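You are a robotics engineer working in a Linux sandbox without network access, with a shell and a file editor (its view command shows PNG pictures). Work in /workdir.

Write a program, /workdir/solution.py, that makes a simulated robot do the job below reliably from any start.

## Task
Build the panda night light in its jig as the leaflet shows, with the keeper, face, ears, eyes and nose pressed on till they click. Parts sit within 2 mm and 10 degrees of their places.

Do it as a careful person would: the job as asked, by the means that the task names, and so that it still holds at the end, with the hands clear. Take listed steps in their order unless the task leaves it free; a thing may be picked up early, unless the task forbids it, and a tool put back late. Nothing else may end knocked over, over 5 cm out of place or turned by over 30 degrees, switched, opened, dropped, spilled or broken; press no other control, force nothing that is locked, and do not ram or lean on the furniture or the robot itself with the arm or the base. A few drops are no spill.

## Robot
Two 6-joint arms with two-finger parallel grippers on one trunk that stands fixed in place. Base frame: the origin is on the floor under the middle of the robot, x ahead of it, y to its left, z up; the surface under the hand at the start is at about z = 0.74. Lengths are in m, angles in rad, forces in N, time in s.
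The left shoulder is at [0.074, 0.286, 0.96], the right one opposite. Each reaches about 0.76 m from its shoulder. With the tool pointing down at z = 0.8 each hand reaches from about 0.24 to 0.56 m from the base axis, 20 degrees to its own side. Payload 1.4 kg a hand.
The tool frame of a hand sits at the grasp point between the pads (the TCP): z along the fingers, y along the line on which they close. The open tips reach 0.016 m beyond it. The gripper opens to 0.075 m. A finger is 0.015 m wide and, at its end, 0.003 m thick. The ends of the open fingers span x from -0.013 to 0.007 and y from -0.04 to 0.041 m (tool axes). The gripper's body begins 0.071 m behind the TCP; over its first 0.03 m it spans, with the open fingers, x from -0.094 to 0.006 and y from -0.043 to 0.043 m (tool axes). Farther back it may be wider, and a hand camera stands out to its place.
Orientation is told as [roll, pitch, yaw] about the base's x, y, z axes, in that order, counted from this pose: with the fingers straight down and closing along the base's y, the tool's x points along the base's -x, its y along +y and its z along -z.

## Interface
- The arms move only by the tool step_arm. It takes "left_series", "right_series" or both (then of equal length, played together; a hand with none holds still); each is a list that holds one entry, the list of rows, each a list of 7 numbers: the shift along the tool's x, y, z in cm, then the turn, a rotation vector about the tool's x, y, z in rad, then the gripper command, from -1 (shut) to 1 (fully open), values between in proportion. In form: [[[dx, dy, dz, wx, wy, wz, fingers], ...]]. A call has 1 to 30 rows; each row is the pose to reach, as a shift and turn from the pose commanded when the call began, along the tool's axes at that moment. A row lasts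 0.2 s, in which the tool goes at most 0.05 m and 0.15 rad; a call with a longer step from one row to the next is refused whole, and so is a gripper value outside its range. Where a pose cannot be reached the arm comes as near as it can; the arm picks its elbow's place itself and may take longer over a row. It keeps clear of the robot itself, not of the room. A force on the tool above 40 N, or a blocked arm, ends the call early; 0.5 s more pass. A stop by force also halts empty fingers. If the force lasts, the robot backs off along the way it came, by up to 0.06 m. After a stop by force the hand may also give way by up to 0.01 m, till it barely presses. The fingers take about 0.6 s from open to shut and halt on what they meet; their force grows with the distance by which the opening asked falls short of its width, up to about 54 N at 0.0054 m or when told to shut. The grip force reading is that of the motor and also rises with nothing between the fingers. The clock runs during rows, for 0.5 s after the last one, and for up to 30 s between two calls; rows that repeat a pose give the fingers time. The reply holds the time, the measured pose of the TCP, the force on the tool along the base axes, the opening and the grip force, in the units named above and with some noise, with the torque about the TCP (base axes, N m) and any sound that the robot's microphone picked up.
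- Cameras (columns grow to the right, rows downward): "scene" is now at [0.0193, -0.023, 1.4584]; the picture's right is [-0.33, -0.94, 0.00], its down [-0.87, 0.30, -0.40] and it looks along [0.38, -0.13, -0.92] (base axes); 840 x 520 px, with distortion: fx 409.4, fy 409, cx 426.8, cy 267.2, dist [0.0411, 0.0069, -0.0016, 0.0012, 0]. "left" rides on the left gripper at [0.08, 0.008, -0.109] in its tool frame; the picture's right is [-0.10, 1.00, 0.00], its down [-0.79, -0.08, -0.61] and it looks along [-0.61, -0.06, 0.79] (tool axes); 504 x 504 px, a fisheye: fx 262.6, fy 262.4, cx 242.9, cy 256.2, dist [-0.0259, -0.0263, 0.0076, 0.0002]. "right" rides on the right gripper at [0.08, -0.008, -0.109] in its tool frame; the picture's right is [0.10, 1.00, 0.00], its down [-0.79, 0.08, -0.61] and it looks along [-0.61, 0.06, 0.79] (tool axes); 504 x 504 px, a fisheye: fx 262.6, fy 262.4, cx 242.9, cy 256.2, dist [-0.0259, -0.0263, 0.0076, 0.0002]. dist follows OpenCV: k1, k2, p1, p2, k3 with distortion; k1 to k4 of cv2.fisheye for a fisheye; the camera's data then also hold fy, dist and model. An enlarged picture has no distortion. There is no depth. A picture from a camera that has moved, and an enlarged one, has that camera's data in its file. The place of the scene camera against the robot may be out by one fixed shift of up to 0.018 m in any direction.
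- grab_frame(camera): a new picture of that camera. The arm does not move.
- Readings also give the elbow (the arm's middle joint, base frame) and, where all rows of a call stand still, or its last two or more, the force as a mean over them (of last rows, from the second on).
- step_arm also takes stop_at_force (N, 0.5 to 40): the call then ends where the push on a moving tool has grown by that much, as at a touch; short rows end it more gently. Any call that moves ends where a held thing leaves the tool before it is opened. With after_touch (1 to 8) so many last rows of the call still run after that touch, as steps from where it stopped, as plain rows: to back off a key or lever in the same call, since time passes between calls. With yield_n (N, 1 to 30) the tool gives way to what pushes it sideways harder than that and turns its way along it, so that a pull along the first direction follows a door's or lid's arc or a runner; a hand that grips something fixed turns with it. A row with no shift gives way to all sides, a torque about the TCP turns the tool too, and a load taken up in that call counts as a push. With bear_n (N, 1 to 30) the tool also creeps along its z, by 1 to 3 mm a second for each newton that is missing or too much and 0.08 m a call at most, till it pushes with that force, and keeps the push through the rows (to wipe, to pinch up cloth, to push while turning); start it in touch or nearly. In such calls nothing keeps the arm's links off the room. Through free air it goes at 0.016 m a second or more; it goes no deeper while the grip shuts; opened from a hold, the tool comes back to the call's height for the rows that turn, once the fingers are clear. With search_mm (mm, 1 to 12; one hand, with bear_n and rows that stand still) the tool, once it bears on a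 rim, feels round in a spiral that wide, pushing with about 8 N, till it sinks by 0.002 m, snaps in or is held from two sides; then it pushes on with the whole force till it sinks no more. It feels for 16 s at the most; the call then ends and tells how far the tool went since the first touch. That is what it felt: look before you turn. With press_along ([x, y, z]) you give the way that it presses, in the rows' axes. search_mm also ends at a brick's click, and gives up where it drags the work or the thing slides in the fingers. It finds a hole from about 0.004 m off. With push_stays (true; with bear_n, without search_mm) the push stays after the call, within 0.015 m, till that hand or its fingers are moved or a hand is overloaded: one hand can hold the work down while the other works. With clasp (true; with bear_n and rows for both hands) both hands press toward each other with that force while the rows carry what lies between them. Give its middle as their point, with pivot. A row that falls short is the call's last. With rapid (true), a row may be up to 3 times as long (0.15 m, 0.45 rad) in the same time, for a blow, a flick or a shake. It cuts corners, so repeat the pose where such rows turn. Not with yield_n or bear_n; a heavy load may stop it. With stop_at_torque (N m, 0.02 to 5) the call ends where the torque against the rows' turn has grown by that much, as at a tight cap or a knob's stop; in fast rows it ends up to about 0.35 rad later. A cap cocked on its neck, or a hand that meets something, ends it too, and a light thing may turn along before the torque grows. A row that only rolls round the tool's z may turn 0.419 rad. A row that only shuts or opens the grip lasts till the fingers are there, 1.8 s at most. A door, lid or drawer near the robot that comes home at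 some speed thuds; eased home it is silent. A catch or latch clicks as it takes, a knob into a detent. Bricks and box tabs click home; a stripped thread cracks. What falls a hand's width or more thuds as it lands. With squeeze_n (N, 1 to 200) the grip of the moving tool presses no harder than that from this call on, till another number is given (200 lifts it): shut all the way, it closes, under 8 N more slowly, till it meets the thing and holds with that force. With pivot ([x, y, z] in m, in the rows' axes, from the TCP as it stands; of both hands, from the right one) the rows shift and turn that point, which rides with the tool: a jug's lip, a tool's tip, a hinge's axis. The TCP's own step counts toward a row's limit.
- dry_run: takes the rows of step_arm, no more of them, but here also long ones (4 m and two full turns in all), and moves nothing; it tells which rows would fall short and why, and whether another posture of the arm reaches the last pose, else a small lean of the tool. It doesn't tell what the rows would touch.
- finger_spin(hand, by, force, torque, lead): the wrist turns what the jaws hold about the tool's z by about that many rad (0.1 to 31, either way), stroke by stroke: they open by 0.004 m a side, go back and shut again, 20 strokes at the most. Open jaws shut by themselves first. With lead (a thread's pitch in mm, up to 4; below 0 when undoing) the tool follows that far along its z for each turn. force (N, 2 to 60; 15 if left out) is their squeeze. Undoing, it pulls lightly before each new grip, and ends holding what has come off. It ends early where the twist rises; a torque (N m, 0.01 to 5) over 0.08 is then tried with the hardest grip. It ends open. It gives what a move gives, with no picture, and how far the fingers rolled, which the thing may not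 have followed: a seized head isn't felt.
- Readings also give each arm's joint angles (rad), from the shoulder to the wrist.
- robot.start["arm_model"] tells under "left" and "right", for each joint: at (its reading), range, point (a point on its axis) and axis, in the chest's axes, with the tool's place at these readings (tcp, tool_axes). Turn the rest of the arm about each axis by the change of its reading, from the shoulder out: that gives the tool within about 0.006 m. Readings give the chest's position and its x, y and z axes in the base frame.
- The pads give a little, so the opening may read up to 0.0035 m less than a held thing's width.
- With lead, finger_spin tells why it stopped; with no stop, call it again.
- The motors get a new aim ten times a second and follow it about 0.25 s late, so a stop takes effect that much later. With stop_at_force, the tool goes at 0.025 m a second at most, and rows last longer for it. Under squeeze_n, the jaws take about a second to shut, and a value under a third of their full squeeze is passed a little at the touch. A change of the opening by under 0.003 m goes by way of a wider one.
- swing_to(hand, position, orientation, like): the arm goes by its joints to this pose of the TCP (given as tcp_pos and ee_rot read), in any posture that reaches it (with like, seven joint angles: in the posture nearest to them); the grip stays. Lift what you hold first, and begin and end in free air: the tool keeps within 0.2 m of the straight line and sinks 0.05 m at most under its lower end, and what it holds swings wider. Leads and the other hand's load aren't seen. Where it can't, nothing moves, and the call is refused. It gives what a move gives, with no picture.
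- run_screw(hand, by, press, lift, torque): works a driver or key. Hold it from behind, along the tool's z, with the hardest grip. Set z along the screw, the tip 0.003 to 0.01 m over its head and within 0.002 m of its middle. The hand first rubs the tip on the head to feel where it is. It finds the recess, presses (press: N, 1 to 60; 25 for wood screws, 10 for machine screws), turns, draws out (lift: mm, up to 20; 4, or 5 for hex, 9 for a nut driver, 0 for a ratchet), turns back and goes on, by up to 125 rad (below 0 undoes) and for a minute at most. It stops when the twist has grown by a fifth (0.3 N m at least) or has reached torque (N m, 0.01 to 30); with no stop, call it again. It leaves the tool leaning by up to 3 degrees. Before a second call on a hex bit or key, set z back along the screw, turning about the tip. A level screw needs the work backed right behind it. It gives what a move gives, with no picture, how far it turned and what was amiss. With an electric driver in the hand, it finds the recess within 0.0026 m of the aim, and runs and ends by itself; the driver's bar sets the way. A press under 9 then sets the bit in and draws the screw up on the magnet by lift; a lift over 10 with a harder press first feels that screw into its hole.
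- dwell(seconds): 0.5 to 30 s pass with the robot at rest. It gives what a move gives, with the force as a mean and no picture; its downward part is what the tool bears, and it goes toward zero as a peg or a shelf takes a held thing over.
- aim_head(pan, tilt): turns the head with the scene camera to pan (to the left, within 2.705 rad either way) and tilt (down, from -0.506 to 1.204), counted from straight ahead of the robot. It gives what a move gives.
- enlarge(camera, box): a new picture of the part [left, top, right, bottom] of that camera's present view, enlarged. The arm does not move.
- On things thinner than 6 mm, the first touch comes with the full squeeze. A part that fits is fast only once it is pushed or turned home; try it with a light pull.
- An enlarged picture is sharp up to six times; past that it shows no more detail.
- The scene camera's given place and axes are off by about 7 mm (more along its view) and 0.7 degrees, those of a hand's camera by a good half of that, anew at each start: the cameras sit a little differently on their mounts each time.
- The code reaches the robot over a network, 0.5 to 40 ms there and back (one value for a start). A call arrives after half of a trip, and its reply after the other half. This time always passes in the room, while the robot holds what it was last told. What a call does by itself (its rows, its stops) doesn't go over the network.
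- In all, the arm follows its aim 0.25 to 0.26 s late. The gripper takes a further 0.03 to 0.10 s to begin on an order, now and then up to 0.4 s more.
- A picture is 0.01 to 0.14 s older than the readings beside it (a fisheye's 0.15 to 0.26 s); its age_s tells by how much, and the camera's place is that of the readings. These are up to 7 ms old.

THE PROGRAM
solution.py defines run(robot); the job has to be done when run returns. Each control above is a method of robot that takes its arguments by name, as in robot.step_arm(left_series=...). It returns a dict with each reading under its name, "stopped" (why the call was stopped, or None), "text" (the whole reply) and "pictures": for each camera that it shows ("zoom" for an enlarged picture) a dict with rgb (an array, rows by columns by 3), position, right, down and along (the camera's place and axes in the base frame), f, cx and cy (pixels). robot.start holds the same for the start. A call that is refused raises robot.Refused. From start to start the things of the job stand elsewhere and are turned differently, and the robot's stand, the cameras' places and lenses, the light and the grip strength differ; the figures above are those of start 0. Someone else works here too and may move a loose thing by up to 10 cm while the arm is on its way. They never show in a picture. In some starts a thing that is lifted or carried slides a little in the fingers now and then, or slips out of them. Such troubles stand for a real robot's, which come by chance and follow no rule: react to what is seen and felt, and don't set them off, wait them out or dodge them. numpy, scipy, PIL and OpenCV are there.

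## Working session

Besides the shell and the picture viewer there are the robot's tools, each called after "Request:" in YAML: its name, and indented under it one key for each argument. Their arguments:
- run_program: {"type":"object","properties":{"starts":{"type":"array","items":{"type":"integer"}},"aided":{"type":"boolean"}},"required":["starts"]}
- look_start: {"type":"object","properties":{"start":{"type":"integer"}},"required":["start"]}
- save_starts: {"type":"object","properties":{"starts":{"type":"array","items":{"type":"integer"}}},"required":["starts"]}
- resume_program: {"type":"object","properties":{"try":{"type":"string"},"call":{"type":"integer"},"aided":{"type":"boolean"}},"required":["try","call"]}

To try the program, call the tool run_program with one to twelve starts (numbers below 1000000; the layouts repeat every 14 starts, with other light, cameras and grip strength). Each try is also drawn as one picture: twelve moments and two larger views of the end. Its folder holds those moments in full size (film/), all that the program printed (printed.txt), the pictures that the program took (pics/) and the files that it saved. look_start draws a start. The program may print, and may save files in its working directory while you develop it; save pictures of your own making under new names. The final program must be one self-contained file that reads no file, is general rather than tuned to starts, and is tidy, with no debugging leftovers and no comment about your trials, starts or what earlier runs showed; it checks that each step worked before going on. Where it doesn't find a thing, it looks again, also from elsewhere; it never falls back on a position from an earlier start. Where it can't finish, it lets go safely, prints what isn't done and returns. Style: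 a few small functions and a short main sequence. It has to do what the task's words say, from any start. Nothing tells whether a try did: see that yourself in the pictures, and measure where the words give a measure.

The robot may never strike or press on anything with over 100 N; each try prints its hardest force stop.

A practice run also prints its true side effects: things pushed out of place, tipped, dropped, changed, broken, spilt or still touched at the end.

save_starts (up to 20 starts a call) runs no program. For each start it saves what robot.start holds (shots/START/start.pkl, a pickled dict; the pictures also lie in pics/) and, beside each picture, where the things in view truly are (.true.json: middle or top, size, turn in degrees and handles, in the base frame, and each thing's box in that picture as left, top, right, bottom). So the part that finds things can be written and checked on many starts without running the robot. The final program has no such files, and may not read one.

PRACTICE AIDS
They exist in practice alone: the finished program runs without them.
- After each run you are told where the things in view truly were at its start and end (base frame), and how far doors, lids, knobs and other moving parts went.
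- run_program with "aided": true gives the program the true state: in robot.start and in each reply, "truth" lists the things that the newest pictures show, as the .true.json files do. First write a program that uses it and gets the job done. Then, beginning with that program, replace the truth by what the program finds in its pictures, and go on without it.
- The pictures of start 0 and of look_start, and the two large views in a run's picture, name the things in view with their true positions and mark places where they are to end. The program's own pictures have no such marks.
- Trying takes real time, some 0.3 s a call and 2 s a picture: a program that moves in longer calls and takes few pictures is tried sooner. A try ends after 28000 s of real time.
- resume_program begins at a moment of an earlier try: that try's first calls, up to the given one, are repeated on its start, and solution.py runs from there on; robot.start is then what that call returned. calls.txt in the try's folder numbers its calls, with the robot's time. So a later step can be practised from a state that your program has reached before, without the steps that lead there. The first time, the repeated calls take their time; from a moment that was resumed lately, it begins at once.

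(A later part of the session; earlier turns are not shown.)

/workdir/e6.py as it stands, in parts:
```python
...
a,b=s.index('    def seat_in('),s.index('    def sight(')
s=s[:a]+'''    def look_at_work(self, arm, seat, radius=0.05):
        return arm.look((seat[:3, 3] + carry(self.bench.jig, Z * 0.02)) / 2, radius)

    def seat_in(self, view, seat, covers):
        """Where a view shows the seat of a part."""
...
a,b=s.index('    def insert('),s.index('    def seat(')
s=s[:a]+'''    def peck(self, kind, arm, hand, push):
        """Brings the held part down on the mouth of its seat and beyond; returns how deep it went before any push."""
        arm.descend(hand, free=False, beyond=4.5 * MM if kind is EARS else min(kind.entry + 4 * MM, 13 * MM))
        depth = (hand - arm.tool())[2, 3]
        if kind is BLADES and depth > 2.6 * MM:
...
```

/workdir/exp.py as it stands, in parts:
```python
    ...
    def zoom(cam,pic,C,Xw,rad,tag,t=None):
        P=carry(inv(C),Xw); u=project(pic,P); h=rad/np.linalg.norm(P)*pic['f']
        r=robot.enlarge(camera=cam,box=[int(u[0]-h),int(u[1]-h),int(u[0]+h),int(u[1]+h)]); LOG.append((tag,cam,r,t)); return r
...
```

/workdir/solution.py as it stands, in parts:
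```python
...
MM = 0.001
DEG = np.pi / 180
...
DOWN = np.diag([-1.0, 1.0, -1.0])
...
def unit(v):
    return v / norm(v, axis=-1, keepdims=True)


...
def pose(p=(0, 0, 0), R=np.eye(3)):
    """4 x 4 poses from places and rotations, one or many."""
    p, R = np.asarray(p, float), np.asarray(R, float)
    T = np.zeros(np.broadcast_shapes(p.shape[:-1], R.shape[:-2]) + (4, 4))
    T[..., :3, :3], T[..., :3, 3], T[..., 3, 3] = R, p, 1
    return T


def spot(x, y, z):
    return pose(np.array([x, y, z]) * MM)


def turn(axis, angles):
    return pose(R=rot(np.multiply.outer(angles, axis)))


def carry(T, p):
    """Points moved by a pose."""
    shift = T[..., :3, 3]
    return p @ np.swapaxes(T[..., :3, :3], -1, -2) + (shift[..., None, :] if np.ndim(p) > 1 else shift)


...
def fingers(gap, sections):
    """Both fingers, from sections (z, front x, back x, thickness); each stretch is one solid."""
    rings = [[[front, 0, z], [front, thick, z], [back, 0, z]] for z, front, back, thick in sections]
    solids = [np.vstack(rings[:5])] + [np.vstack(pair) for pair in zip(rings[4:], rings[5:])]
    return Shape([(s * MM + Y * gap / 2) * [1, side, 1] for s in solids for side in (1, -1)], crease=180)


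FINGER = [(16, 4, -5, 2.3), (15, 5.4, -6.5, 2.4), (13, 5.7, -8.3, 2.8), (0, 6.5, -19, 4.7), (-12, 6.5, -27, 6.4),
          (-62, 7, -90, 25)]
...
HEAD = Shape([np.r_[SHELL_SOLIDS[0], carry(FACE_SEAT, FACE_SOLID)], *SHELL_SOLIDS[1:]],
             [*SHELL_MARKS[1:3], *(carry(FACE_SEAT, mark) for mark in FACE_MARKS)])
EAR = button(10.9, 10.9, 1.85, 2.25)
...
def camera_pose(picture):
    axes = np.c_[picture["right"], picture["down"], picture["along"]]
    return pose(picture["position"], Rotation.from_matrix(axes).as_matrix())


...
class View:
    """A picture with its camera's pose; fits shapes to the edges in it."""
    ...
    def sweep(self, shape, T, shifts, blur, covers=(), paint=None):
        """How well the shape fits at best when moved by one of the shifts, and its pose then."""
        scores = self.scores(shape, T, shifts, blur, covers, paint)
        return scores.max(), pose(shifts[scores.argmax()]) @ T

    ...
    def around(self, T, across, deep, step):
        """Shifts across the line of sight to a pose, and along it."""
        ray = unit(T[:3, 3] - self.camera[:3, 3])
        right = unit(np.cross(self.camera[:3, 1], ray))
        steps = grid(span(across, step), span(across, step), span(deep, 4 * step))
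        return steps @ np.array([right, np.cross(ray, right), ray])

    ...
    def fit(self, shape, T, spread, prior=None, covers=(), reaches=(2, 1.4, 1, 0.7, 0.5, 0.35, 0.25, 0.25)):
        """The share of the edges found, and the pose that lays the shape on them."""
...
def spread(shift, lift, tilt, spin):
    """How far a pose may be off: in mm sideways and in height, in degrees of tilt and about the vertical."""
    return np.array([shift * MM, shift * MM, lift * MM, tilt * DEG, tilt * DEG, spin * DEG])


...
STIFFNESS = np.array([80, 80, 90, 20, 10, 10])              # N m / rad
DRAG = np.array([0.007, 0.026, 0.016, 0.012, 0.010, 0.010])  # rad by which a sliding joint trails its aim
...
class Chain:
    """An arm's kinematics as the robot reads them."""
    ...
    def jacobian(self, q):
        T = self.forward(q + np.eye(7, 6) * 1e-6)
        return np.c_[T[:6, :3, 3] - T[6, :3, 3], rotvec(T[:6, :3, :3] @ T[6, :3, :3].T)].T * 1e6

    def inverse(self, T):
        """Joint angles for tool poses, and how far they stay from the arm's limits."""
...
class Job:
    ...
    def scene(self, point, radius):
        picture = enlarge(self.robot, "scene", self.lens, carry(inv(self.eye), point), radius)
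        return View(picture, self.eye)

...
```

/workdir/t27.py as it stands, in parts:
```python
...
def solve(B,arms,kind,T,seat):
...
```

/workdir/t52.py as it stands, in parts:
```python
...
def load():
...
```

View /workdir/m.png

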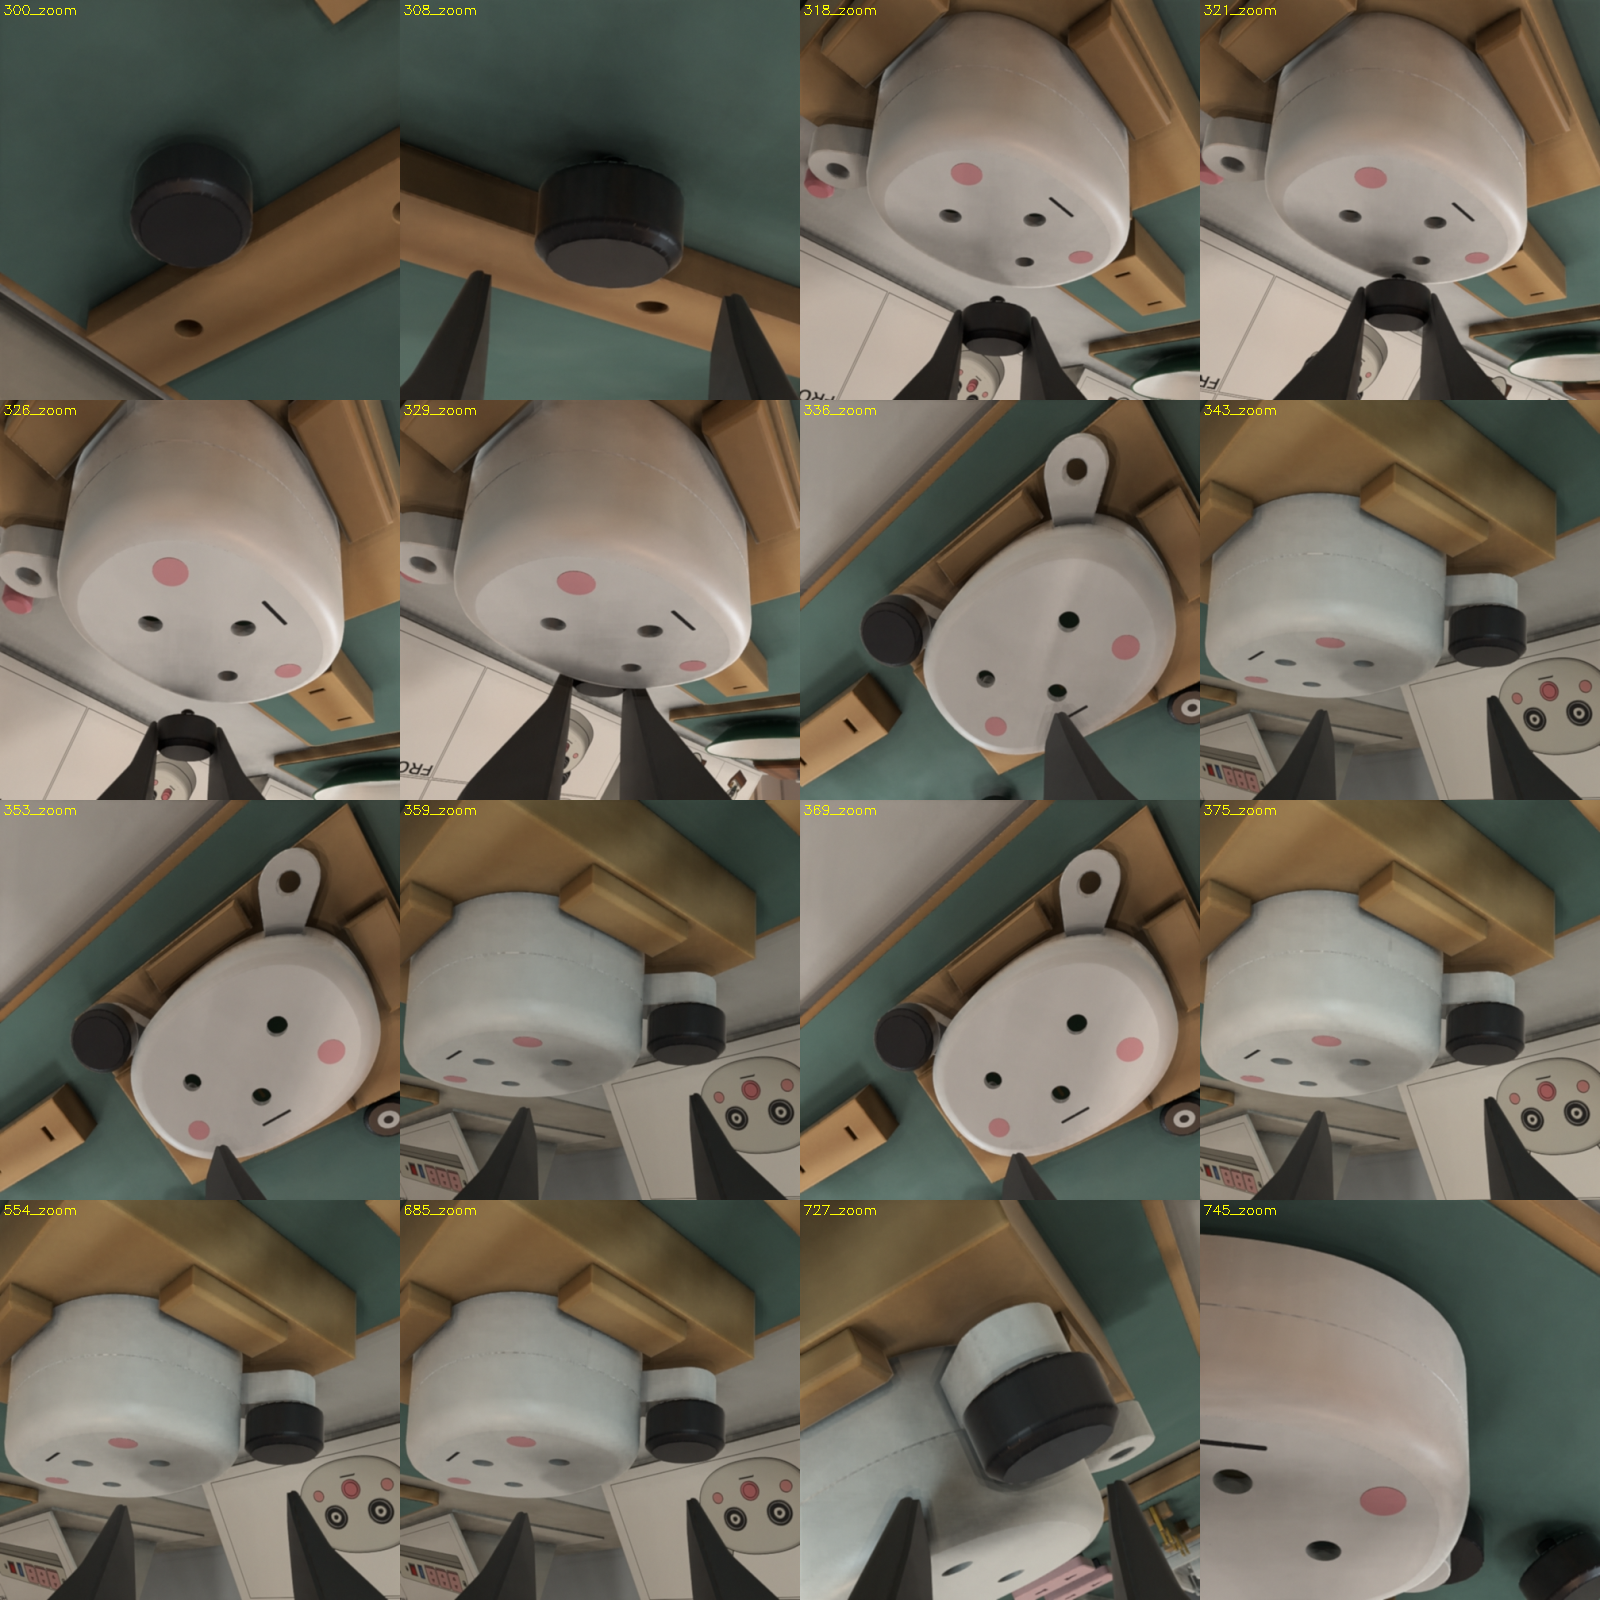

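```bash
cd /workdir && cat runs/042_start110/pics/343_zoom.json; echo; sed -n 159,205p solution.py; sed -n 293,345p solution.py; sed -n 346,500p solution.py; sed -n 580,662p solution.py; grep -n "HEAD =\|FACE_SEAT =\|^EAR =\|FACE_SOLID =" solution.py; sed -n 318,345p runs/042_start110/calls.txt | tr '\n' ';'
```

```text
{"position": [0.467, 0.0772, 0.8434], "right": [0.7653, 0.6422, -0.0445], "down": [0.131, -0.0877, 0.9875], "along": [0.6303, -0.7615, -0.1513], "f": 659.6, "cx": 273.1, "cy": 461.1, "age_s": 0.175}
def button(r, h, inset, bevel, rings=()):
    body, peg = lathe((r, 0), (r, h - bevel), (r - inset, h)), lathe((2.6, 0), (2.6, -5.2), (1.8, -6))
    return Shape([body, peg], [disc(ring, h) for ring in rings], crease=30)


def fingers(gap, sections):
    """Both fingers, from sections (z, front x, back x, thickness); each stretch is one solid."""
    rings = [[[front, 0, z], [front, thick, z], [back, 0, z]] for z, front, back, thick in sections]
    solids = [np.vstack(rings[:5])] + [np.vstack(pair) for pair in zip(rings[4:], rings[5:])]
    return Shape([(s * MM + Y * gap / 2) * [1, side, 1] for s in solids for side in (1, -1)], crease=180)


FINGER = [(16, 4, -5, 2.3), (15, 5.4, -6.5, 2.4), (13, 5.7, -8.3, 2.8), (0, 6.5, -19, 4.7), (-12, 6.5, -27, 6.4),
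          (-62, 7, -90, 25)]
BOTH = (1, -1)
SHELL_SOLIDS = [egg(30.1, 38.1, (2, 0), (0, 2), (0, 14.5))] + [
    np.r_[lathe((8, 7.6), (8, 14.4), x=33.3, y=34.5 * s), lathe((6, 7.6), (6, 14.4), x=19, y=23 * s)] for s in BOTH]
SHELL_MARKS = ([egg(27.15, 35.3, (0, 14.5))] + [disc(3.06, 14.4, 33.3, 34.5 * s) for s in BOTH]
               + [rect(3.38, 0.95, 2.8, y=6.35 * s) for s in BOTH])
SHELL = Shape(SHELL_SOLIDS, SHELL_MARKS)
RIM = egg(28.6, 36.7, (0, 14.5))
JIG = Shape(SHELL_SOLIDS + [block(42, 52, -19.8, 0)] + [block(6, 17, 0, 6.2, x=36.4 * s) for s in BOTH]
            + [block(15, 6, 0, 6.2, y=44.35 * s) for s in BOTH], SHELL_MARKS, step=MM)
WALL = np.stack([egg(a, b, (0, z)) for a, b in ((30.1, 38.1), (27.15, 35.3)) for z in (0, 14.5)], 1)[::4]
HOLLOW_JIG = Shape([block(42, 52, -19.8, 0), egg(29, 37, (0, 0), (0, 2.8)), *SHELL_SOLIDS[1:],
                    *np.concatenate([WALL, np.roll(WALL, 1, 0)], 1)], step=20 * MM)
HOLDERS = Shape([block(11.4, 31.5, -20, -2.4, 10, 115), block(12, 75, -20, -13, -57, -135)], step=4 * MM)
LEAFLET = Shape([carry(turn(Y, 30 * DEG), block(1, 210, 0, 308, x=1))], step=4 * MM, crease=180)
HAND = Shape([block(57, 70, -250, 22, x=-43)], step=100 * MM)
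SHOULDERS = Shape([block(108, 450, -30, 6)], step=100 * MM)
BLADE = Shape([np.r_[block(5, 2.9, 0, 8.1), rect(4.3, 2.2, 8.8)], block(3.15, 0.75, -18.3, 0)])
KEEPER = Shape([block(8.3, 12.65, 0.2, 11.85)], [rect(5.4, 9.95, 0.2)[::-1]])
CIRCUIT = Shape([egg(21.9, 30, (0, 0), (0, 1.56)), lathe((6.56, 1.56), (6.56, 10.2), (5.4, 11.4))],
                [disc(2.5, 1.56, y=22 * s) for s in BOTH])
FACE_SEAT = spot(0, 0, 14.5)
FACE_SOLID = egg(30, 38, (0, 0), (0, 11.15), (1.3, 14.24), (3.33, 15.93))
FACE_MARKS = ([disc(2.8, 15.93, 5.05, 14.9 * s) for s in BOTH] + [disc(2.8, 15.93, -10.9)]
              + [disc(3.6, 16, -9.9, 23 * s) for s in BOTH])
FACE = Shape([FACE_SOLID], FACE_MARKS, step=MM)
HEAD = Shape([np.r_[SHELL_SOLIDS[0], carry(FACE_SEAT, FACE_SOLID)], *SHELL_SOLIDS[1:]],
             [*SHELL_MARKS[1:3], *(carry(FACE_SEAT, mark) for mark in FACE_MARKS)])
EAR = button(10.9, 10.9, 1.85, 2.25)
EYE = button(7.95, 7.9, 1.6, 2.1, rings=(3.48, 1.58))
NOSE = button(6, 7.9, 1.83, 1.8)
GRIP = [("hand", float, (4, 4)), ("width", float), ("hold", float)]


# ---------------------------------------------------------------- pictures

def camera_pose(picture):
    axes = np.c_[picture["right"], picture["down"], picture["along"]]
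    return pose(picture["position"], Rotation.from_matrix(axes).as_matrix())


def project(picture, points):
    """Pixels of points given in the camera's frame."""
    xy, k = points[..., :2] / np.maximum(points[..., 2:], 1e-6), picture.get("dist")
    if picture.get("model") == "fisheye":
        r = norm(points[..., :2], axis=-1, keepdims=True) + 1e-12
        t = np.arctan2(r, points[..., 2:])
        xy = points[..., :2] / r * t * np.polyval([*k[::-1], 1], t * t)
    elif k is not None:
        xy = xy * np.polyval([k[1], k[0], 1], (xy ** 2).sum(-1, keepdims=True))
    return xy * [picture["f"], picture.get("fy", picture["f"])] + [picture["cx"], picture["cy"]]


PAINTS = {"white": (0.04, 0.04), "mat": (-0.22, 0.08), "wood": (0.31, 0.44), "orange": (0.6, 0.8),
          "pink": (0.42, -0.02), "green": (-0.7, 0.5), "gold": (0.25, 0.9)}


def painted(rgb, paint, slack=1):
    """Which colours are nearest to a paint, going by the log ratios of red to green and green to blue."""
    hue = -np.diff(np.log(rgb + 10), axis=-1)
    far = {name: norm(hue - p, axis=-1) for name, p in PAINTS.items()}
    nearest = np.min([*far.values()], 0)
    if paint in ("black", "white"):
        return (far["white"] <= nearest) & ((rgb.max(-1) < 68) == (paint == "black"))
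    return far[paint] <= nearest * slack


def sample(image, pixels):
    maps = np.float32(pixels).reshape(len(pixels), -1, 2)
    parts = [cv2.remap(image, maps[i:i + 30000], None, cv2.INTER_LINEAR, borderMode=cv2.BORDER_REPLICATE)
             for i in range(0, len(maps), 30000)]
    return np.concatenate(parts).reshape(pixels.shape[:-1] + image.shape[2:])


def body(points, T):
    """Those of a part's points that are not on its peg or stem."""
    above = carry(inv(T), points)[:, 2] > -0.5 * MM
    return points[above] if above.any() else points


def doubled(n):
    return np.c_[n[:, 0] ** 2 - n[:, 1] ** 2, 2 * n[:, 0] * n[:, 1]]


FINE = (1, 0.7, 0.5, 0.35, 0.25, 0.2)


class View:
    """A picture with its camera's pose; fits shapes to the edges in it."""

    def __init__(self, picture, camera, covers=()):
        self.picture, self.camera, self.covers = picture, camera, list(covers)
        self.image, self.fields = picture["rgb"].astype(np.float32), {}

    def pixels(self, points):
        return project(self.picture, carry(inv(self.camera), points))

    def scale(self, T):
        return self.picture["f"] / norm(T[:3, 3] - self.camera[:3, 3])

    def shows(self, points, covers=()):
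        u = self.pixels(points)
        seen = ((u > 3) & (u < np.array(self.image.shape[1::-1]) - 4)).all(1)
        for shape, T in [*self.covers, *covers]:
            seen[seen] = ~shape.hides(carry(inv(T), self.camera[:3, 3]), carry(inv(T), points[seen]))
        return seen

    def edges(self, shape, T, covers=()):
        """Points, pixels, normals and lengths of the pieces of edge that should show."""
        i = shape.outline(carry(inv(T), self.camera[:3, 3]))
        i = i[self.shows(carry(T, shape.points[i]), covers)]
        points = carry(T, shape.points[i])
        u = self.pixels(points)
        along = self.pixels(points + shape.piece[i] @ T[:3, :3].T) - u
        length = norm(along, axis=1) + 1e-9
        return points, u, along[:, ::-1] * [1, -1] / length[:, None], length

    def field(self, blur, faint=0.25):
        """The direction of the edges at each pixel, as a doubled angle."""
        blur = max(1, round(blur / 2))
        if (blur, faint) not in self.fields:
            smooth = cv2.GaussianBlur(np.log(self.image + 20), (0, 0), blur)
            g = cv2.Sobel(smooth, -1, 1, 0) + 1j * cv2.Sobel(smooth, -1, 0, 1)
            z = (g * g).sum(2) / ((abs(g) ** 2).sum(2) + (faint / blur) ** 2)
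            self.fields[blur, faint] = cv2.GaussianBlur(np.float32(np.dstack([z.real, z.imag])), (0, 0), blur)
        return self.fields[blur, faint]

    def scores(self, shape, T, shifts, blur, covers=(), paint=None):
        """How well the shape fits when moved by each of the shifts."""
        points, _, n, length = self.edges(shape, T, covers)
        if len(points) < 10:
            return np.zeros(len(shifts))
        i = np.searchsorted(np.cumsum(length), np.linspace(0, length.sum(), 122)[1:-1])
        found = sample(self.field(blur * self.scale(T)), self.pixels(points[i] + shifts[:, None]))
        tint = self.tint(paint, body(points[i], T)[::4] + shifts[:, None]) if paint else 1
        return (found * doubled(n[i])).sum(2).mean(1) * tint

    def sweep(self, shape, T, shifts, blur, covers=(), paint=None):
        """How well the shape fits at best when moved by one of the shifts, and its pose then."""
        scores = self.scores(shape, T, shifts, blur, covers, paint)
        return scores.max(), pose(shifts[scores.argmax()]) @ T

    def locate(self, kind, T, shifts, give, covers=()):
        """How well a part near a pose matches, and where it is: the best of a few likely places."""
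        scores, fits = self.scores(kind.shape, T, shifts, 0.8 * MM, covers, kind.paint), []
        ray = unit(T[:3, 3] - self.camera[:3, 3])
        for _ in range(3):
            shift = shifts[scores.argmax()]
            found = self.fit(kind.shape, pose(shift) @ T, give, T, covers, FINE)[1]
            fits.append((self.match(kind, found, covers), found))
            scores[norm(np.cross(shifts - shift, ray), axis=1) < 2 * MM] = -1
        return max(fits, key=lambda fit: fit[0])

    def around(self, T, across, deep, step):
        """Shifts across the line of sight to a pose, and along it."""
        ray = unit(T[:3, 3] - self.camera[:3, 3])
        right = unit(np.cross(self.camera[:3, 1], ray))
        steps = grid(span(across, step), span(across, step), span(deep, 4 * step))
        return steps @ np.array([right, np.cross(ray, right), ray])

    def seek(self, u, n, reach):
        """The offset along n of the best edge near each pixel, and its weight."""
        k = span(reach * 1.5 + 4, 1)
        lines = u[:, None] + k[:, None] * n[:, None]
        profile = sum(sample(self.image, lines + j * n[:, None, ::-1] * [1, -1]) for j in (-1.5, 0, 1.5)) / 3
        slope = norm(gaussian_filter1d(profile, 1, axis=1, order=1), axis=2)
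        contrast = (slope / (gaussian_filter1d(profile.mean(2), 2, axis=1) + 20))[:, 1:-1]
        a, b, c = slope[:, :-2], slope[:, 1:-1], slope[:, 2:]
        merit = ((b > a) & (b >= c)) * np.sqrt(contrast) * np.exp(-0.5 * (k[1:-1] / reach) ** 2)
        best = np.arange(len(u)), merit.argmax(1)
        offset = k[1:-1][best[1]] + np.clip(0.5 * (a - c)[best] / ((a - 2 * b + c)[best] - 1e-9), -1, 1)
        return offset, (merit[best] > 0) * contrast[best] ** 2 / (contrast[best] ** 2 + 0.04 ** 2)

    def fit(self, shape, T, spread, prior=None, covers=(), reaches=(2, 1.4, 1, 0.7, 0.5, 0.35, 0.25, 0.25)):
        """The share of the edges found, and the pose that lays the shape on them."""
        prior, trust = T if prior is None else prior, np.diag(1 / np.square([*spread, 0.15 * MM / shape.radius]))
        for reach in reaches:
            points, u, n, length = self.edges(shape, T, covers)
            if len(points) < 10:
                return 0, T
            slack = max(reach * MM * self.scale(T), 1.5) / 3
            offset, weight = self.seek(u, n, 3 * slack)
            moves = [*np.eye(3)] + [np.cross(axis, points - T[:3, 3]) for axis in np.eye(3)]
            moves.append(points - points.mean(0))  # the shape's size is not known exactly either
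            J = np.array([((self.pixels(points + m * 1e-5) - u) * n).sum(1) * 1e5 for m in moves]).T
            step = np.zeros(7)
            for _ in range(4):
                w = weight * np.minimum(length, 6) / 12 / (slack + (offset - J @ step) ** 2 / slack) ** 2
                step = np.linalg.solve(J.T * w @ J + trust, J.T * w @ offset + trust @ [*diff(prior, T), 0])
            T = nudge(T, step[:6])
        return np.average(weight * (abs(offset - J @ step) < 1.2), weights=length), T

    def whitening(self, jig):
        """Gains for the three colours that take a camera's cast off the shell's white rim."""
        rim = np.median(sample(self.image, self.pixels(carry(jig, RIM))[None])[0], 0) + 10
        return np.clip(np.array([1.04, 1, 0.96]) * rim[1] / rim, 0.85, 1.18)

    def tint(self, paint, outlines):
        """How well the picture has a paint just inside outlines, from 0 to 1."""
        if paint not in self.fields:
            self.fields[paint] = np.float32(painted(cv2.GaussianBlur(self.image, (0, 0), 0.7), paint, 1.8))
        inside = 0.8 * outlines + 0.2 * outlines.mean(-2, keepdims=True)
        return np.minimum(sample(self.fields[paint], self.pixels(inside)).mean(-1) / 0.4, 1)

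    def match(self, kind, T, covers=()):
        """How well the picture shows a part in a pose: its edges, their way and its paint."""
        points, u, n, length = self.edges(kind.shape, T, covers)
        if len(points) < 10:
            return 0
        found = (sample(self.field(0, 0.12), u) * doubled(n)).sum(1)
        seen = length.sum() / self.scale(T) / (4.25 * MM * np.sqrt(kind.area))
        return np.average(found, weights=length) * self.tint(kind.paint, body(points, T)) * min(seen, 2) ** 0.3


def spread(shift, lift, tilt, spin):
    """How far a pose may be off: in mm sideways and in height, in degrees of tilt and about the vertical."""
    return np.array([shift * MM, shift * MM, lift * MM, tilt * DEG, tilt * DEG, spin * DEG])


def enlarge(robot, name, lens, point, radius):
    """An enlarged picture of the room round a point, which is given in the camera's frame."""
    size = np.array(lens["rgb"].shape[1::-1])
    half = np.clip(radius / norm(point) * lens["f"] / size[1], 1 / 12, 0.49) * size
    middle = np.clip(project(lens, point), half, size - half)
    box = [int(v) for v in (*(middle - half), *(middle + half))]
    picture = robot.enlarge(camera=name, box=box)["pictures"]["zoom"]
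    return dict(picture, rgb=np.float32(picture["rgb"] * lens["gains"]))


# ---------------------------------------------------------------- arms

STIFFNESS = np.array([80, 80, 90, 20, 10, 10])              # N m / rad
DRAG = np.array([0.007, 0.026, 0.016, 0.012, 0.010, 0.010])  # rad by which a sliding joint trails its aim
SLIDE = np.array([0.01, 0.03, 0.025, 0.03, 0.02, 0.02])    # rad that a joint needs to slide evenly
STROKE = 0.028
SAG = 0.02  # by which a rising hand may stay below its aim
CHEST = pose((0, 0, 0.96))


def way_in(T):
    """The way a hand comes down on a part: as steeply as its fingers' plane allows."""
    closing = T[..., :3, 1]
class Arm:
    """One arm with its camera; it learns how far its hand truly is from where it is read."""

    def __init__(self, robot, side):
        self.robot, self.side, self.chain = robot, side, Chain(robot.start, side)
        self.lens = dict(robot.start["pictures"][side], gains=1)
        self.load = None
        self.note(robot.start)
        self.mount = self.told_mount = inv(self.chain.forward(self.q)) @ camera_pose(self.lens)
        self.error = np.zeros(18)  # joint offsets; shift and turn of the arm's foot; the same of the tool
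        self.doubt = np.diag(np.square(np.repeat([0.015, 0.04, 14 * MM, 0.012, 1.5 * MM, 0.007], 3)))
        self.drag, self.stroke, self.strokes = np.array([DRAG, DRAG]), None, 0
        self.aim, self.opening = self.q, 0.075

    def note(self, reply):
        R = Rotation.from_euler("xyz", reply[self.side + "_ee_rot"]).as_matrix() @ DOWN
        self.q = self.chain.inverse(pose(reply[self.side + "_tcp_pos"], R))[0]
        self.reply, self.gap = reply, reply[self.side + "_finger_gap"]

    def tool(self, q=None, error=None):
        """The hand's true pose at joint readings."""
        q, e = self.q if q is None else q, self.error if error is None else error
        return nudge(CHEST, e[6:12]) @ inv(CHEST) @ self.chain.forward(q + e[:6]) @ pose(e[12:15], rot(e[15:]))

    def joints(self, T):
        e = self.error
        q, room = self.chain.inverse(CHEST @ inv(nudge(CHEST, e[6:12])) @ T @ inv(pose(e[12:15], rot(e[15:]))))
        return q - e[:6], room

    def learn(self, seen, true):
        """Kalman step: a thing that stands at the pose `true` was just seen at the pose `seen`."""
        held = inv(self.tool()) @ seen
        H = np.array([diff(self.tool(error=self.error + e) @ held, seen) for e in np.eye(18) * 1e-5]).T * 1e5
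        gain = self.doubt @ H.T @ inv(H @ self.doubt @ H.T + np.diag(spread(1, 1, 0.3, 0.2) ** 2))
        self.error, self.doubt = self.error + gain @ diff(true, seen), self.doubt - gain @ H @ self.doubt

    def look(self, point, radius):
        picture = enlarge(self.robot, self.side, self.lens, carry(inv(self.tool() @ self.mount), point), radius)
        self.q = self.chain.inverse(camera_pose(picture) @ inv(self.told_mount))[0]
        return View(picture, self.tool() @ self.mount, [(fingers(self.gap, FINGER), self.tool())])

    def swing(self, q):
        """Goes to joint angles in one move; afterwards the arm's aim is known for sure."""
        T = self.chain.forward(q)
        turned = Rotation.from_matrix(T[:3, :3] @ DOWN).as_euler("xyz")
        self.note(self.robot.swing_to(hand=self.side, position=T[:3, 3].tolist(), orientation=turned.tolist(),
                                      like=np.insert(q, 2, 0).tolist()))
        self.aim = q

    def play(self, aims, pace=0.04, **options):
        """Sends joint angles, one set for each row, with more rows where the tool would go faster than `pace`."""
        aims = np.clip(aims, self.chain.range[:, 0] + 0.02, self.chain.range[:, 1] - 0.02)
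        aims = np.vstack([self.ramp(start, end, pace) for start, end in zip([self.aim, *aims], aims)])
        aims = np.array([self.fenced(aim) for aim in aims])
        grip = float(np.clip(self.opening / 0.0375 - 1, -1, 1))
        for i in range(0, len(aims), 30):
            steps, gap = inv(self.chain.forward(self.aim)) @ self.chain.forward(aims[i:i + 30]), self.gap
            rows = [[*(T[:3, 3] * 100).tolist(), *rotvec(T[:3, :3]).tolist(), grip] for T in steps]
            self.note(self.robot.step_arm(**{self.side + "_series": [rows]}, **options))
            self.aim, why = aims[i:i + 30][-1], self.reply["stopped"]
            if why:
                self.aim = self.q
                if "left the tool" in why and abs(self.gap - gap) < 1.5 * MM:
                    return self.play(aims[i + norm(aims[i:i + 30] - self.q, axis=1).argmin():], pace)
                raise Stopped(f"the {self.side} arm was held up")
            if "out of reach" in self.reply["text"]:
                self.aim = self.q
                self.swing(self.q)
                raise Trouble(f"the {self.side} arm does not reach there")

    def fenced(self, aim):
        """The robot takes no aim with the fingers too near its own front, so there the wrist lags behind."""
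        balls = hand_at(self.chain.forward(aim), max(self.gap, self.opening))
        lack = (BALLS[:, 3] - apart(PLATE, balls / MM))[BALLS[:, 2] > -50].max() - 0.5
        if lack < 0:
            return aim
        lever = self.chain.jacobian(aim)[0] * [0, 0, 0, 1, 1, 0]
        return aim + lever / (lever @ lever) * min(lack, 14) * MM

    def ramp(self, start, end, pace):
        speed = np.max([abs(self.chain.jacobian(q) @ (end - start)) for q in (start, (start + end) / 2, end)], 0)
        rows = int(max(norm(speed[:3]) / pace, norm(speed[3:]) / 0.12)) + 1
        return np.linspace(start, end, rows + 1)[1:]
193:FACE_SEAT = spot(0, 0, 14.5)
194:FACE_SOLID = egg(30, 38, (0, 0), (0, 11.15), (1.3, 14.24), (3.33, 15.93))
198:HEAD = Shape([np.r_[SHELL_SOLIDS[0], carry(FACE_SEAT, FACE_SOLID)], *SHELL_SOLIDS[1:]],
200:EAR = button(10.9, 10.9, 1.85, 2.25)
318 992.6 s step_arm;319 993.4 s swing_to;320 999.4 s step_arm;321 999.4 s enlarge;322 1006.7 s step_arm;323 1007.4 s swing_to;324 1013.6 s step_arm;325 1017.9 s step_arm;326 1022.6 s step_arm;327 1022.7 s enlarge;328 1029.2 s step_arm;329 1031.9 s step_arm;330 1034.1 s step_arm;331 1040.1 s step_arm;332 1042.1 s step_arm;333 1048.4 s step_arm;334 1049.2 s swing_to;335 1049.2 s enlarge;336 1050.7 s step_arm;337 1057.0 s step_arm;338 1057.0 s enlarge;339 1080.5 s step_arm;340 1081.2 s swing_to;341 1082.2 s step_arm;342 1088.1 s step_arm;343 1092.1 s step_arm;344 1096.8 s step_arm;345 1101.6 s step_arm;
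```

```bash
cd /workdir && cat > t_br.py <<'E'
import sys,glob,json,pickle,cv2,numpy as np
from solution import *
st=pickle.load(open(glob.glob('shots/*/start.pkl')[0],'rb'))
mounts={}
for s in('left','right'):
    R=Rotation.from_euler('xyz',st[s+'_ee_rot']).as_matrix()@DOWN
    mounts[s]=inv(pose(st[s+'_tcp_pos'],R))@camera_pose(st['pictures'][s])
def jigof(n):
    import re
    for f in glob.glob('shots/*/pics/*scene.true.json')+glob.glob('shots/*/*scene.true.json'):
        if int(f.split('/')[1])%14==n%14:
            t=json.load(open(f)); t=t if isinstance(t,list) else t.get('things',t)
            for o in t:
                if 'night light work board' in str(o.get('name',o)): return np.array(o.get('middle',o.get('top')))
for d in sys.argv[1:]:
    n=int(d.split('start')[1]); b=jigof(n); jig=pose((b[0]+.035,b[1],.772))
    for f in sorted(glob.glob(d+'/pics/*zoom.json')):
        p=json.load(open(f)); C=camera_pose(p)
        if C[2,3]>1.2: continue
        for sy in(1,-1):
            top=carry(jig,np.array([33.3,34.5*sy,25.3])*MM); face=carry(jig,Z*30.43*MM); y=unit(top-face)
            T=C@inv(mounts['left']); tip=carry(T,Z*.016)
            off=tip-(top+face)/2
            if abs(T[:3,1]@y)>.99 and norm(off[:2])<.022 and -.005<off[2]<.03:
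                p['rgb']=cv2.imread(f[:-4]+'png')[...,::-1]; gap=norm(top-face)-2.4*MM
                best=None
                for s in mounts:
                    v=View(p,mounts[s]); tips=fingers(gap,FINGER[:5]); F=np.eye(4)
                    F=v.sweep(tips,F,v.around(F,9*MM,4*MM,.6*MM),.8*MM)[1]
                    sh,F=v.fit(tips,F,spread(3,3,.01,.01),reaches=(1,.7,.5,.35,.25))
                    if best is None or sh-norm(F[:3,3])*20>best[0]: best=sh-norm(F[:3,3])*20,s,F,sh
                _,s,F,sh=best; T=C@inv(mounts[s])@F
                v=View(p,C,[(fingers(gap,FINGER),T)]); cov=[(EAR,jig@spot(33.3,34.5*sy,14.4))]
                fits=[]
                for a in(-4,0,4):
                    H=v.sweep(HEAD,jig@turn(Z,a*DEG),v.around(jig,22*MM,14*MM,1*MM),1.5*MM)[1]
                    for _ in range(2): s2,H=v.fit(HEAD,H,spread(8,8,5,5))
                    fits.append((s2,H))
                s2,H=max(fits,key=lambda x:x[0])
                pts=carry(inv(H)@T,np.array([[0,k*(gap/2+1.2*MM),.016] for k in(1,-1)]))/MM
                pts=pts[np.argsort(pts[:,0])]
                print(n,f[-13:-10],s,sy,'fit %.2f %.2f'%(sh,s2),'face tip',np.round(pts[0]-[0,0,30.43],1),'ear tip',np.round(pts[1]-[33.3,34.5*sy,25.3],1),'ear-face %.1f'%((pts[1,2]-25.3)-(pts[0,2]-30.43)),'pitch %.0f'%np.degrees(np.arcsin(T[2,0])),flush=True)
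E
(timeout 200 python3 t_br.py runs/042_start11[0-3] > a.txt 2>&1 &  timeout 200 python3 t_br.py runs/040* runs/041* > b.txt 2>&1; wait); cat a.txt b.txt
```

```text
Traceback (most recent call last):
  File "/workdir/t_br.py", line 16, in <module>
    n=int(d.split('start')[1]); b=jigof(n); jig=pose((b[0]+.035,b[1],.772))
                                                      ~^^^
IndexError: too many indices for array: array is 0-dimensional, but 1 were indexed
Traceback (most recent call last):
  File "/workdir/t_br.py", line 16, in <module>
    n=int(d.split('start')[1]); b=jigof(n); jig=pose((b[0]+.035,b[1],.772))
                                                      ~^^^
IndexError: too many indices for array: array is 0-dimensional, but 1 were indexed
```

```bash
cd /workdir && cat tab.py | head -20; f=$(ls shots/*/pics/*scene.true.json | head -1); head -c 500 $f
```

```text
import json,sys,glob
for s in (sys.argv[1:] or range(14)):
    seen={}
    for c in ['scene','left','right']:
        for t in json.load(open(f'shots/{s}/pics/000_{c}.true.json'))['things']:
            seen[(t['name'],tuple(t['centre']))]=t
    print('---',s)
    for k,t in sorted(seen.items()):
        if any(w in k[0] for w in ['panda','night','keeper','mains','circuit']):
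            print(f"{k[0]:26s}",t['centre'],t['size'],t['yaw'],t['tilt'],t['foot_top_z'],[x for x in t if x not in('name','centre','size','yaw','tilt','foot_top_z','box')])
{"time_s": 0.0, "things": [{"name": "green circuit board", "centre": [0.265, 0.075, 0.766], "size": [0.06, 0.043, 0.012], "yaw": -90.0, "tilt": 0, "foot_top_z": [0.76, 0.772], "box": [306, 297, 341, 323]}, {"name": "flat mains blade", "centre": [0.345, 0.079, 0.766], "size": [0.006, 0.01, 0.027], "yaw": -90.0, "tilt": 0, "foot_top_z": [0.753, 0.78], "box": [307, 265, 312, 272]}, {"name": "flat mains blade", "centre": [0.345, 0.041, 0.766], "size": [0.006, 0.01, 0.027], "yaw": -90.0, "tilt": 0, "
```

```bash
cd /workdir && sed -i "s/o.get('middle',o.get('top'))/o['centre']/" t_br.py && (timeout 200 python3 t_br.py runs/042_start11[0-3] > a.txt 2>&1 &  timeout 200 python3 t_br.py runs/040* runs/041* > b.txt 2>&1; wait); cat a.txt b.txt
```

```text
110 343 left 1 fit 0.73 0.56 face tip [ 3.6 -1.3 15. ] ear tip [ 5.4 -3.3 15. ] ear-face -0.0 pitch -43
110 359 left 1 fit 0.72 0.54 face tip [ 4.5 -0.9 14.5] ear tip [ 6.7 -3.1 14.5] ear-face 0.1 pitch -43
110 375 left 1 fit 0.73 0.52 face tip [ 4.4 -2.2 15.4] ear tip [ 6.4 -4.3 15.5] ear-face 0.1 pitch -43
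110 453 left 1 fit 0.75 0.45 face tip [ 3.1  3.6 17.5] ear tip [ 7.  -0.6 17.4] ear-face -0.1 pitch -43
110 554 left 1 fit 0.71 0.53 face tip [ 3.6 -0.7 13.7] ear tip [ 6.9 -4.3 13.7] ear-face 0.0 pitch -43
110 570 left 1 fit 0.72 0.55 face tip [ 4.3 -0.6 14.7] ear tip [ 7.6 -4.1 14.4] ear-face -0.2 pitch -42
110 588 left 1 fit 0.72 0.54 face tip [ 3.6 -0.6 14.6] ear tip [ 6.9 -4.2 14.5] ear-face -0.1 pitch -43
110 685 left 1 fit 0.73 0.41 face tip [ 4.5 -2.6 16.3] ear tip [ 9.  -7.6 16.5] ear-face 0.2 pitch -43
110 703 left 1 fit 0.70 0.43 face tip [ 4.3 -1.5 13.5] ear tip [ 8.8 -6.5 13.6] ear-face 0.1 pitch -43
111 371 left 1 fit 0.73 0.52 face tip [ 6.6  0.5 14.6] ear tip [ 4.9  2.1 14.7] ear-face 0.0 pitch -39
113 347 left 1 fit 0.66 0.59 face tip [ 5.2 -1.9 10.5] ear tip [ 5.4 -2.1 10.3] ear-face -0.1 pitch -20
101 350 left 1 fit 0.65 0.56 face tip [ 4.3 -4.8 10.8] ear tip [ 4.6 -5.1 10.8] ear-face -0.1 pitch -10
102 295 left 1 fit 0.75 0.49 face tip [ 5.  -1.3 14.2] ear tip [ 4.5 -0.7 14.5] ear-face 0.3 pitch -30
103 340 left 1 fit 0.65 0.47 face tip [ 4.9 -1.3 12.9] ear tip [ 6.1 -2.3 13.4] ear-face 0.5 pitch -29
103 403 right -1 fit 0.70 0.61 face tip [ 8.8  3.1 10.7] ear tip [ 9.1  3.3 11.4] ear-face 0.6 pitch -12
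Traceback (most recent call last):
  File "/workdir/t_br.py", line 16, in <module>
    n=int(d.split('start')[1]); b=jigof(n); jig=pose((b[0]+.035,b[1],.772))
                                                      ~^^^
TypeError: 'NoneType' object is not subscriptable
```

```bash
cd /workdir && cat > t_br2.py <<'E'
import sys,glob,json,pickle,numpy as np
from solution import *
np.set_printoptions(precision=2,suppress=True,linewidth=200)
st=pickle.load(open('shots/0/start.pkl','rb'))
KP=np.array([80,80,95,18,7,6.]); FR=np.array([.005,.025,.010,.005,.011,.010])
for d,k,s,sy in[('042_start110',343,'left',1),('042_start111',371,'left',1),('042_start113',347,'left',1),('040_start101',350,'left',1),('040_start102',295,'left',1),('040_start103',340,'left',1),('040_start103',403,'right',-1)]:
    ch=Chain(st,s); R=Rotation.from_euler('xyz',st[s+'_ee_rot']).as_matrix()@DOWN
    m=inv(pose(st[s+'_tcp_pos'],R))@camera_pose(st['pictures'][s])
    T=pose(-Z*.012)@camera_pose(json.load(open(f'runs/{d}/pics/{k}_zoom.json')))@inv(m)
    q,room=ch.inverse(T); J=ch.jacobian(q)
    u=unit(np.array([33.3,34.5*sy,-5.1])); mid=carry(T,np.array([0,0,.016]))+T[:3,0]*.004*-np.sign(T[2,0])
    ear=mid+u*.024; lever=(ear-Z*.011-T[:3,3])*[.3,.3,0]
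    print(d,s,'q',q,'room',np.round(room,2),'to range',np.minimum(q-ch.range[:,0],ch.range[:,1]-q))
    for F in(18,25):
        b=np.r_[Z,np.cross(lever,Z)]@J*-F/STIFFNESS
        for name,tau in(('ideal',b*STIFFNESS),('kp',KP*(b+np.clip(b,-DRAG,DRAG)-np.clip(b,-FR,FR)))):
            w=np.linalg.solve(J.T,tau); f=w[:3]; M=w[3:]+np.cross(T[:3,3]-(mid-u*.024),f)
            ax=unit(np.cross(u,-Z)); 
            print('   ',F,name,'f',f,'on ear %.1f'%(M@ax/.048),'about bridge %.2f'%(M@u),'bend',b if name=='ideal' else '')
E
python3 t_br2.py; sed -n 922,966p solution.py; grep -n "SHELL_PLAY =" solution.py
```

```text
042_start110 left q [ 0.52  0.95  1.27  0.21  1.3  -0.14] room 0.36 to range [2.5  1.11 1.23 1.33 1.26 1.92]
    18 ideal f [ -0.   0. -18.] on ear 12.1 about bridge -0.10 bend [ 0.    0.13  0.07  0.11  0.04 -0.  ]
    18 kp f [ -6.4    3.58 -19.32] on ear 8.4 about bridge -2.02 bend 
    25 ideal f [ -0.   0. -25.] on ear 16.8 about bridge -0.14 bend [ 0.    0.18  0.1   0.16  0.06 -0.  ]
    25 kp f [ -7.64   4.27 -26.7 ] on ear 12.7 about bridge -2.52 bend 
042_start111 left q [ 0.46  0.9   1.3   0.29  1.32 -0.19] room 0.38 to range [2.56 1.16 1.27 1.25 1.28 1.87]
    18 ideal f [ -0.   0. -18.] on ear 12.0 about bridge -0.09 bend [-0.    0.12  0.07  0.1   0.04  0.  ]
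    18 kp f [ -6.19   3.02 -19.43] on ear 5.8 about bridge -1.92 bend 
    25 ideal f [  0.  -0. -25.] on ear 16.6 about bridge -0.12 bend [-0.    0.17  0.1   0.14  0.06  0.  ]
    25 kp f [ -7.36   3.6  -26.82] on ear 9.5 about bridge -2.38 bend 
042_start113 left q [ 0.57  0.82  1.34  0.65  1.38 -0.13] room 0.4 to range [2.45 1.24 1.3  0.88 1.35 1.93]
    18 ideal f [  0.  -0. -18.] on ear 12.2 about bridge -0.02 bend [-0.    0.11  0.06  0.04  0.03 -0.01]
    18 kp f [ -4.81   2.97 -19.32] on ear 10.2 about bridge -1.48 bend 
    25 ideal f [ -0.   0. -25.] on ear 17.0 about bridge -0.03 bend [-0.    0.15  0.08  0.05  0.05 -0.01]
    25 kp f [ -5.56   3.42 -26.57] on ear 15.0 about bridge -1.76 bend 
040_start101 left q [ 0.65  0.83  1.3   0.85  1.44 -0.09] room 0.38 to range [2.36 1.23 1.26 0.68 1.4  1.97]
    18 ideal f [  0.  -0. -18.] on ear 12.1 about bridge 0.01 bend [ 0.    0.1   0.05 -0.    0.02 -0.01]
    18 kp f [ -4.6    3.33 -19.49] on ear 11.1 about bridge -1.46 bend 
    25 ideal f [ -0.   0. -25.] on ear 16.8 about bridge 0.02 bend [ 0.    0.13  0.07 -0.    0.03 -0.01]
    25 kp f [ -5.15   3.72 -26.64] on ear 16.0 about bridge -1.63 bend 
040_start102 left q [ 0.52  0.84  1.33  0.48  1.37 -0.15] room 0.39 to range [2.5  1.22 1.29 1.06 1.33 1.91]
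    18 ideal f [ -0.   0. -18.] on ear 12.0 about bridge -0.06 bend [-0.    0.12  0.06  0.07  0.03 -0.  ]
    18 kp f [ -5.43   3.04 -19.49] on ear 8.0 about bridge -1.73 bend 
    25 ideal f [ -0.   0. -25.] on ear 16.7 about bridge -0.08 bend [-0.    0.16  0.09  0.1   0.05 -0.  ]
    25 kp f [ -6.38   3.57 -26.84] on ear 12.2 about bridge -2.11 bend 
040_start103 left q [ 0.71  0.8   1.36  0.47  1.48 -0.04] room 0.41 to range [2.31 1.26 1.33 1.07 1.45 2.02]
    18 ideal f [  0.  -0. -18.] on ear 11.9 about bridge -0.05 bend [-0.    0.11  0.06  0.07  0.01  0.  ]
    18 kp f [ -4.61   3.89 -19.6 ] on ear 11.8 about bridge -1.69 bend 
    25 ideal f [  0.  -0. -25.] on ear 16.5 about bridge -0.08 bend [-0.    0.16  0.09  0.1   0.01  0.  ]
    25 kp f [ -5.41   4.57 -26.97] on ear 16.7 about bridge -2.06 bend 
040_start103 right q [ 0.47  0.83  1.31  0.82  1.4  -0.2 ] room 0.39 to range [2.55 1.23 1.28 0.72 1.37 1.86]
    18 ideal f [ -0.  -0. -18.] on ear 12.2 about bridge -0.00 bend [ 0.    0.1   0.05  0.    0.02 -0.01]
    18 kp f [ -5.18  -2.42 -19.49] on ear 5.7 about bridge 1.46 bend 
    25 ideal f [  0.   0. -25.] on ear 16.9 about bridge -0.01 bend [ 0.    0.14  0.07  0.    0.03 -0.01]
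    25 kp f [ -5.83  -2.71 -26.66] on ear 9.9 about bridge 1.65 bend 
def headroom(arm, q, gap):
    """How far (mm) a hand is reckoned to be from the shoulder plate and its upper arm; the robot keeps it off them."""
    balls = limb_at(arm, arm.chain.forward(q), gap)
    shoulder, elbow = arm.chain.point[1:3]
    out, way = carry(inv(arm.chain.moved(q, 2)), balls) - shoulder, unit(elbow - shoulder)
    upper = norm(out - np.maximum(out @ way, 0)[..., None] * way, axis=-1) / MM - UPPER_ARM
    return np.minimum(apart(PLATE, balls / MM), upper) - RADII


def pose_costs(bench, arm, poses, gaps, target, skip=None, wish=3, least=-0.75):
    """How ill each pose of the hand suits: limits of the arm, things in the way, lean, and a poor view."""
    shape, T = poses.shape[:-2], poses.reshape(-1, 4, 4)
    gaps, target = np.broadcast_to(gaps, shape).ravel(), np.broadcast_to(target, (*shape, 3)).reshape(-1, 3)
    lean = np.arccos(np.clip(-T[:, 2, 2], -1, 1))
    costs, i = np.full(len(T), np.inf), np.flatnonzero((lean < 56 * DEG) & (abs(T[:, 2, 1]) < 0.6))
    if len(i):
        (q, room), (above, more) = arm.joints(T[i]), arm.joints(lifted(T[i], 40 * MM))
        room = np.minimum(room, more)
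        i, q, above, room = (a[room > 0.03] for a in (i, q, above, room))
    if len(i):
        wishes = np.maximum(wish, 3 + SLACK)
        clear = bench.clearance(limb_at(arm, T[i], gaps[i]), RADII, skip, wishes)
        clear = np.min([clear, headroom(arm, q, gaps[i]), headroom(arm, above, gaps[i])], 0)
        i, room, clear = (a[clear.min(1) > least] for a in (i, room, (clear / wishes).min(1)))
    if len(i):
        ray = carry(T[i], arm.mount[:3, 3]) - target[i]
        sight, line = unit(ray), target[i, None] + ray[:, None] * np.geomspace(0.08, 0.9, 12)[:, None]
        hidden = 1 - np.maximum(bench.clearance(line, 0, skip, wish / 2).min(1) / (wish / 2), -1.5)
        costs[i] = ((np.maximum(0.25 - room, 0) / 0.1) ** 2 + (2.5 - 2.5 * clear) ** 2 + (lean[i] / 0.5) ** 2
                    + 5 * hidden + (np.maximum(0.6 - sight[:, 2], 0) / 0.3) ** 2)
    return costs.reshape(shape)


def stances(away, rolls=(-20, 0, 20)):
    """Poses of a hand that points at the origin from some way off."""
    yaw, pitch, roll = grid(span(179, 15), np.arange(-30, 46, 7.5), rolls).T * DEG
    return turn(Z, yaw) @ turn(-Y, pitch) @ turn(X, roll) @ pose(R=DOWN) @ pose((0, 0, -away))


def cheapest(costs, what):
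    if np.isinf(np.min(costs)):
        raise Trouble("no way to " + what)
    return np.unravel_index(np.argmin(costs), np.shape(costs))


1117:SHELL_PLAY = np.array([0, 3, -3]) * DEG  # how the shell may be turned in the jig
```

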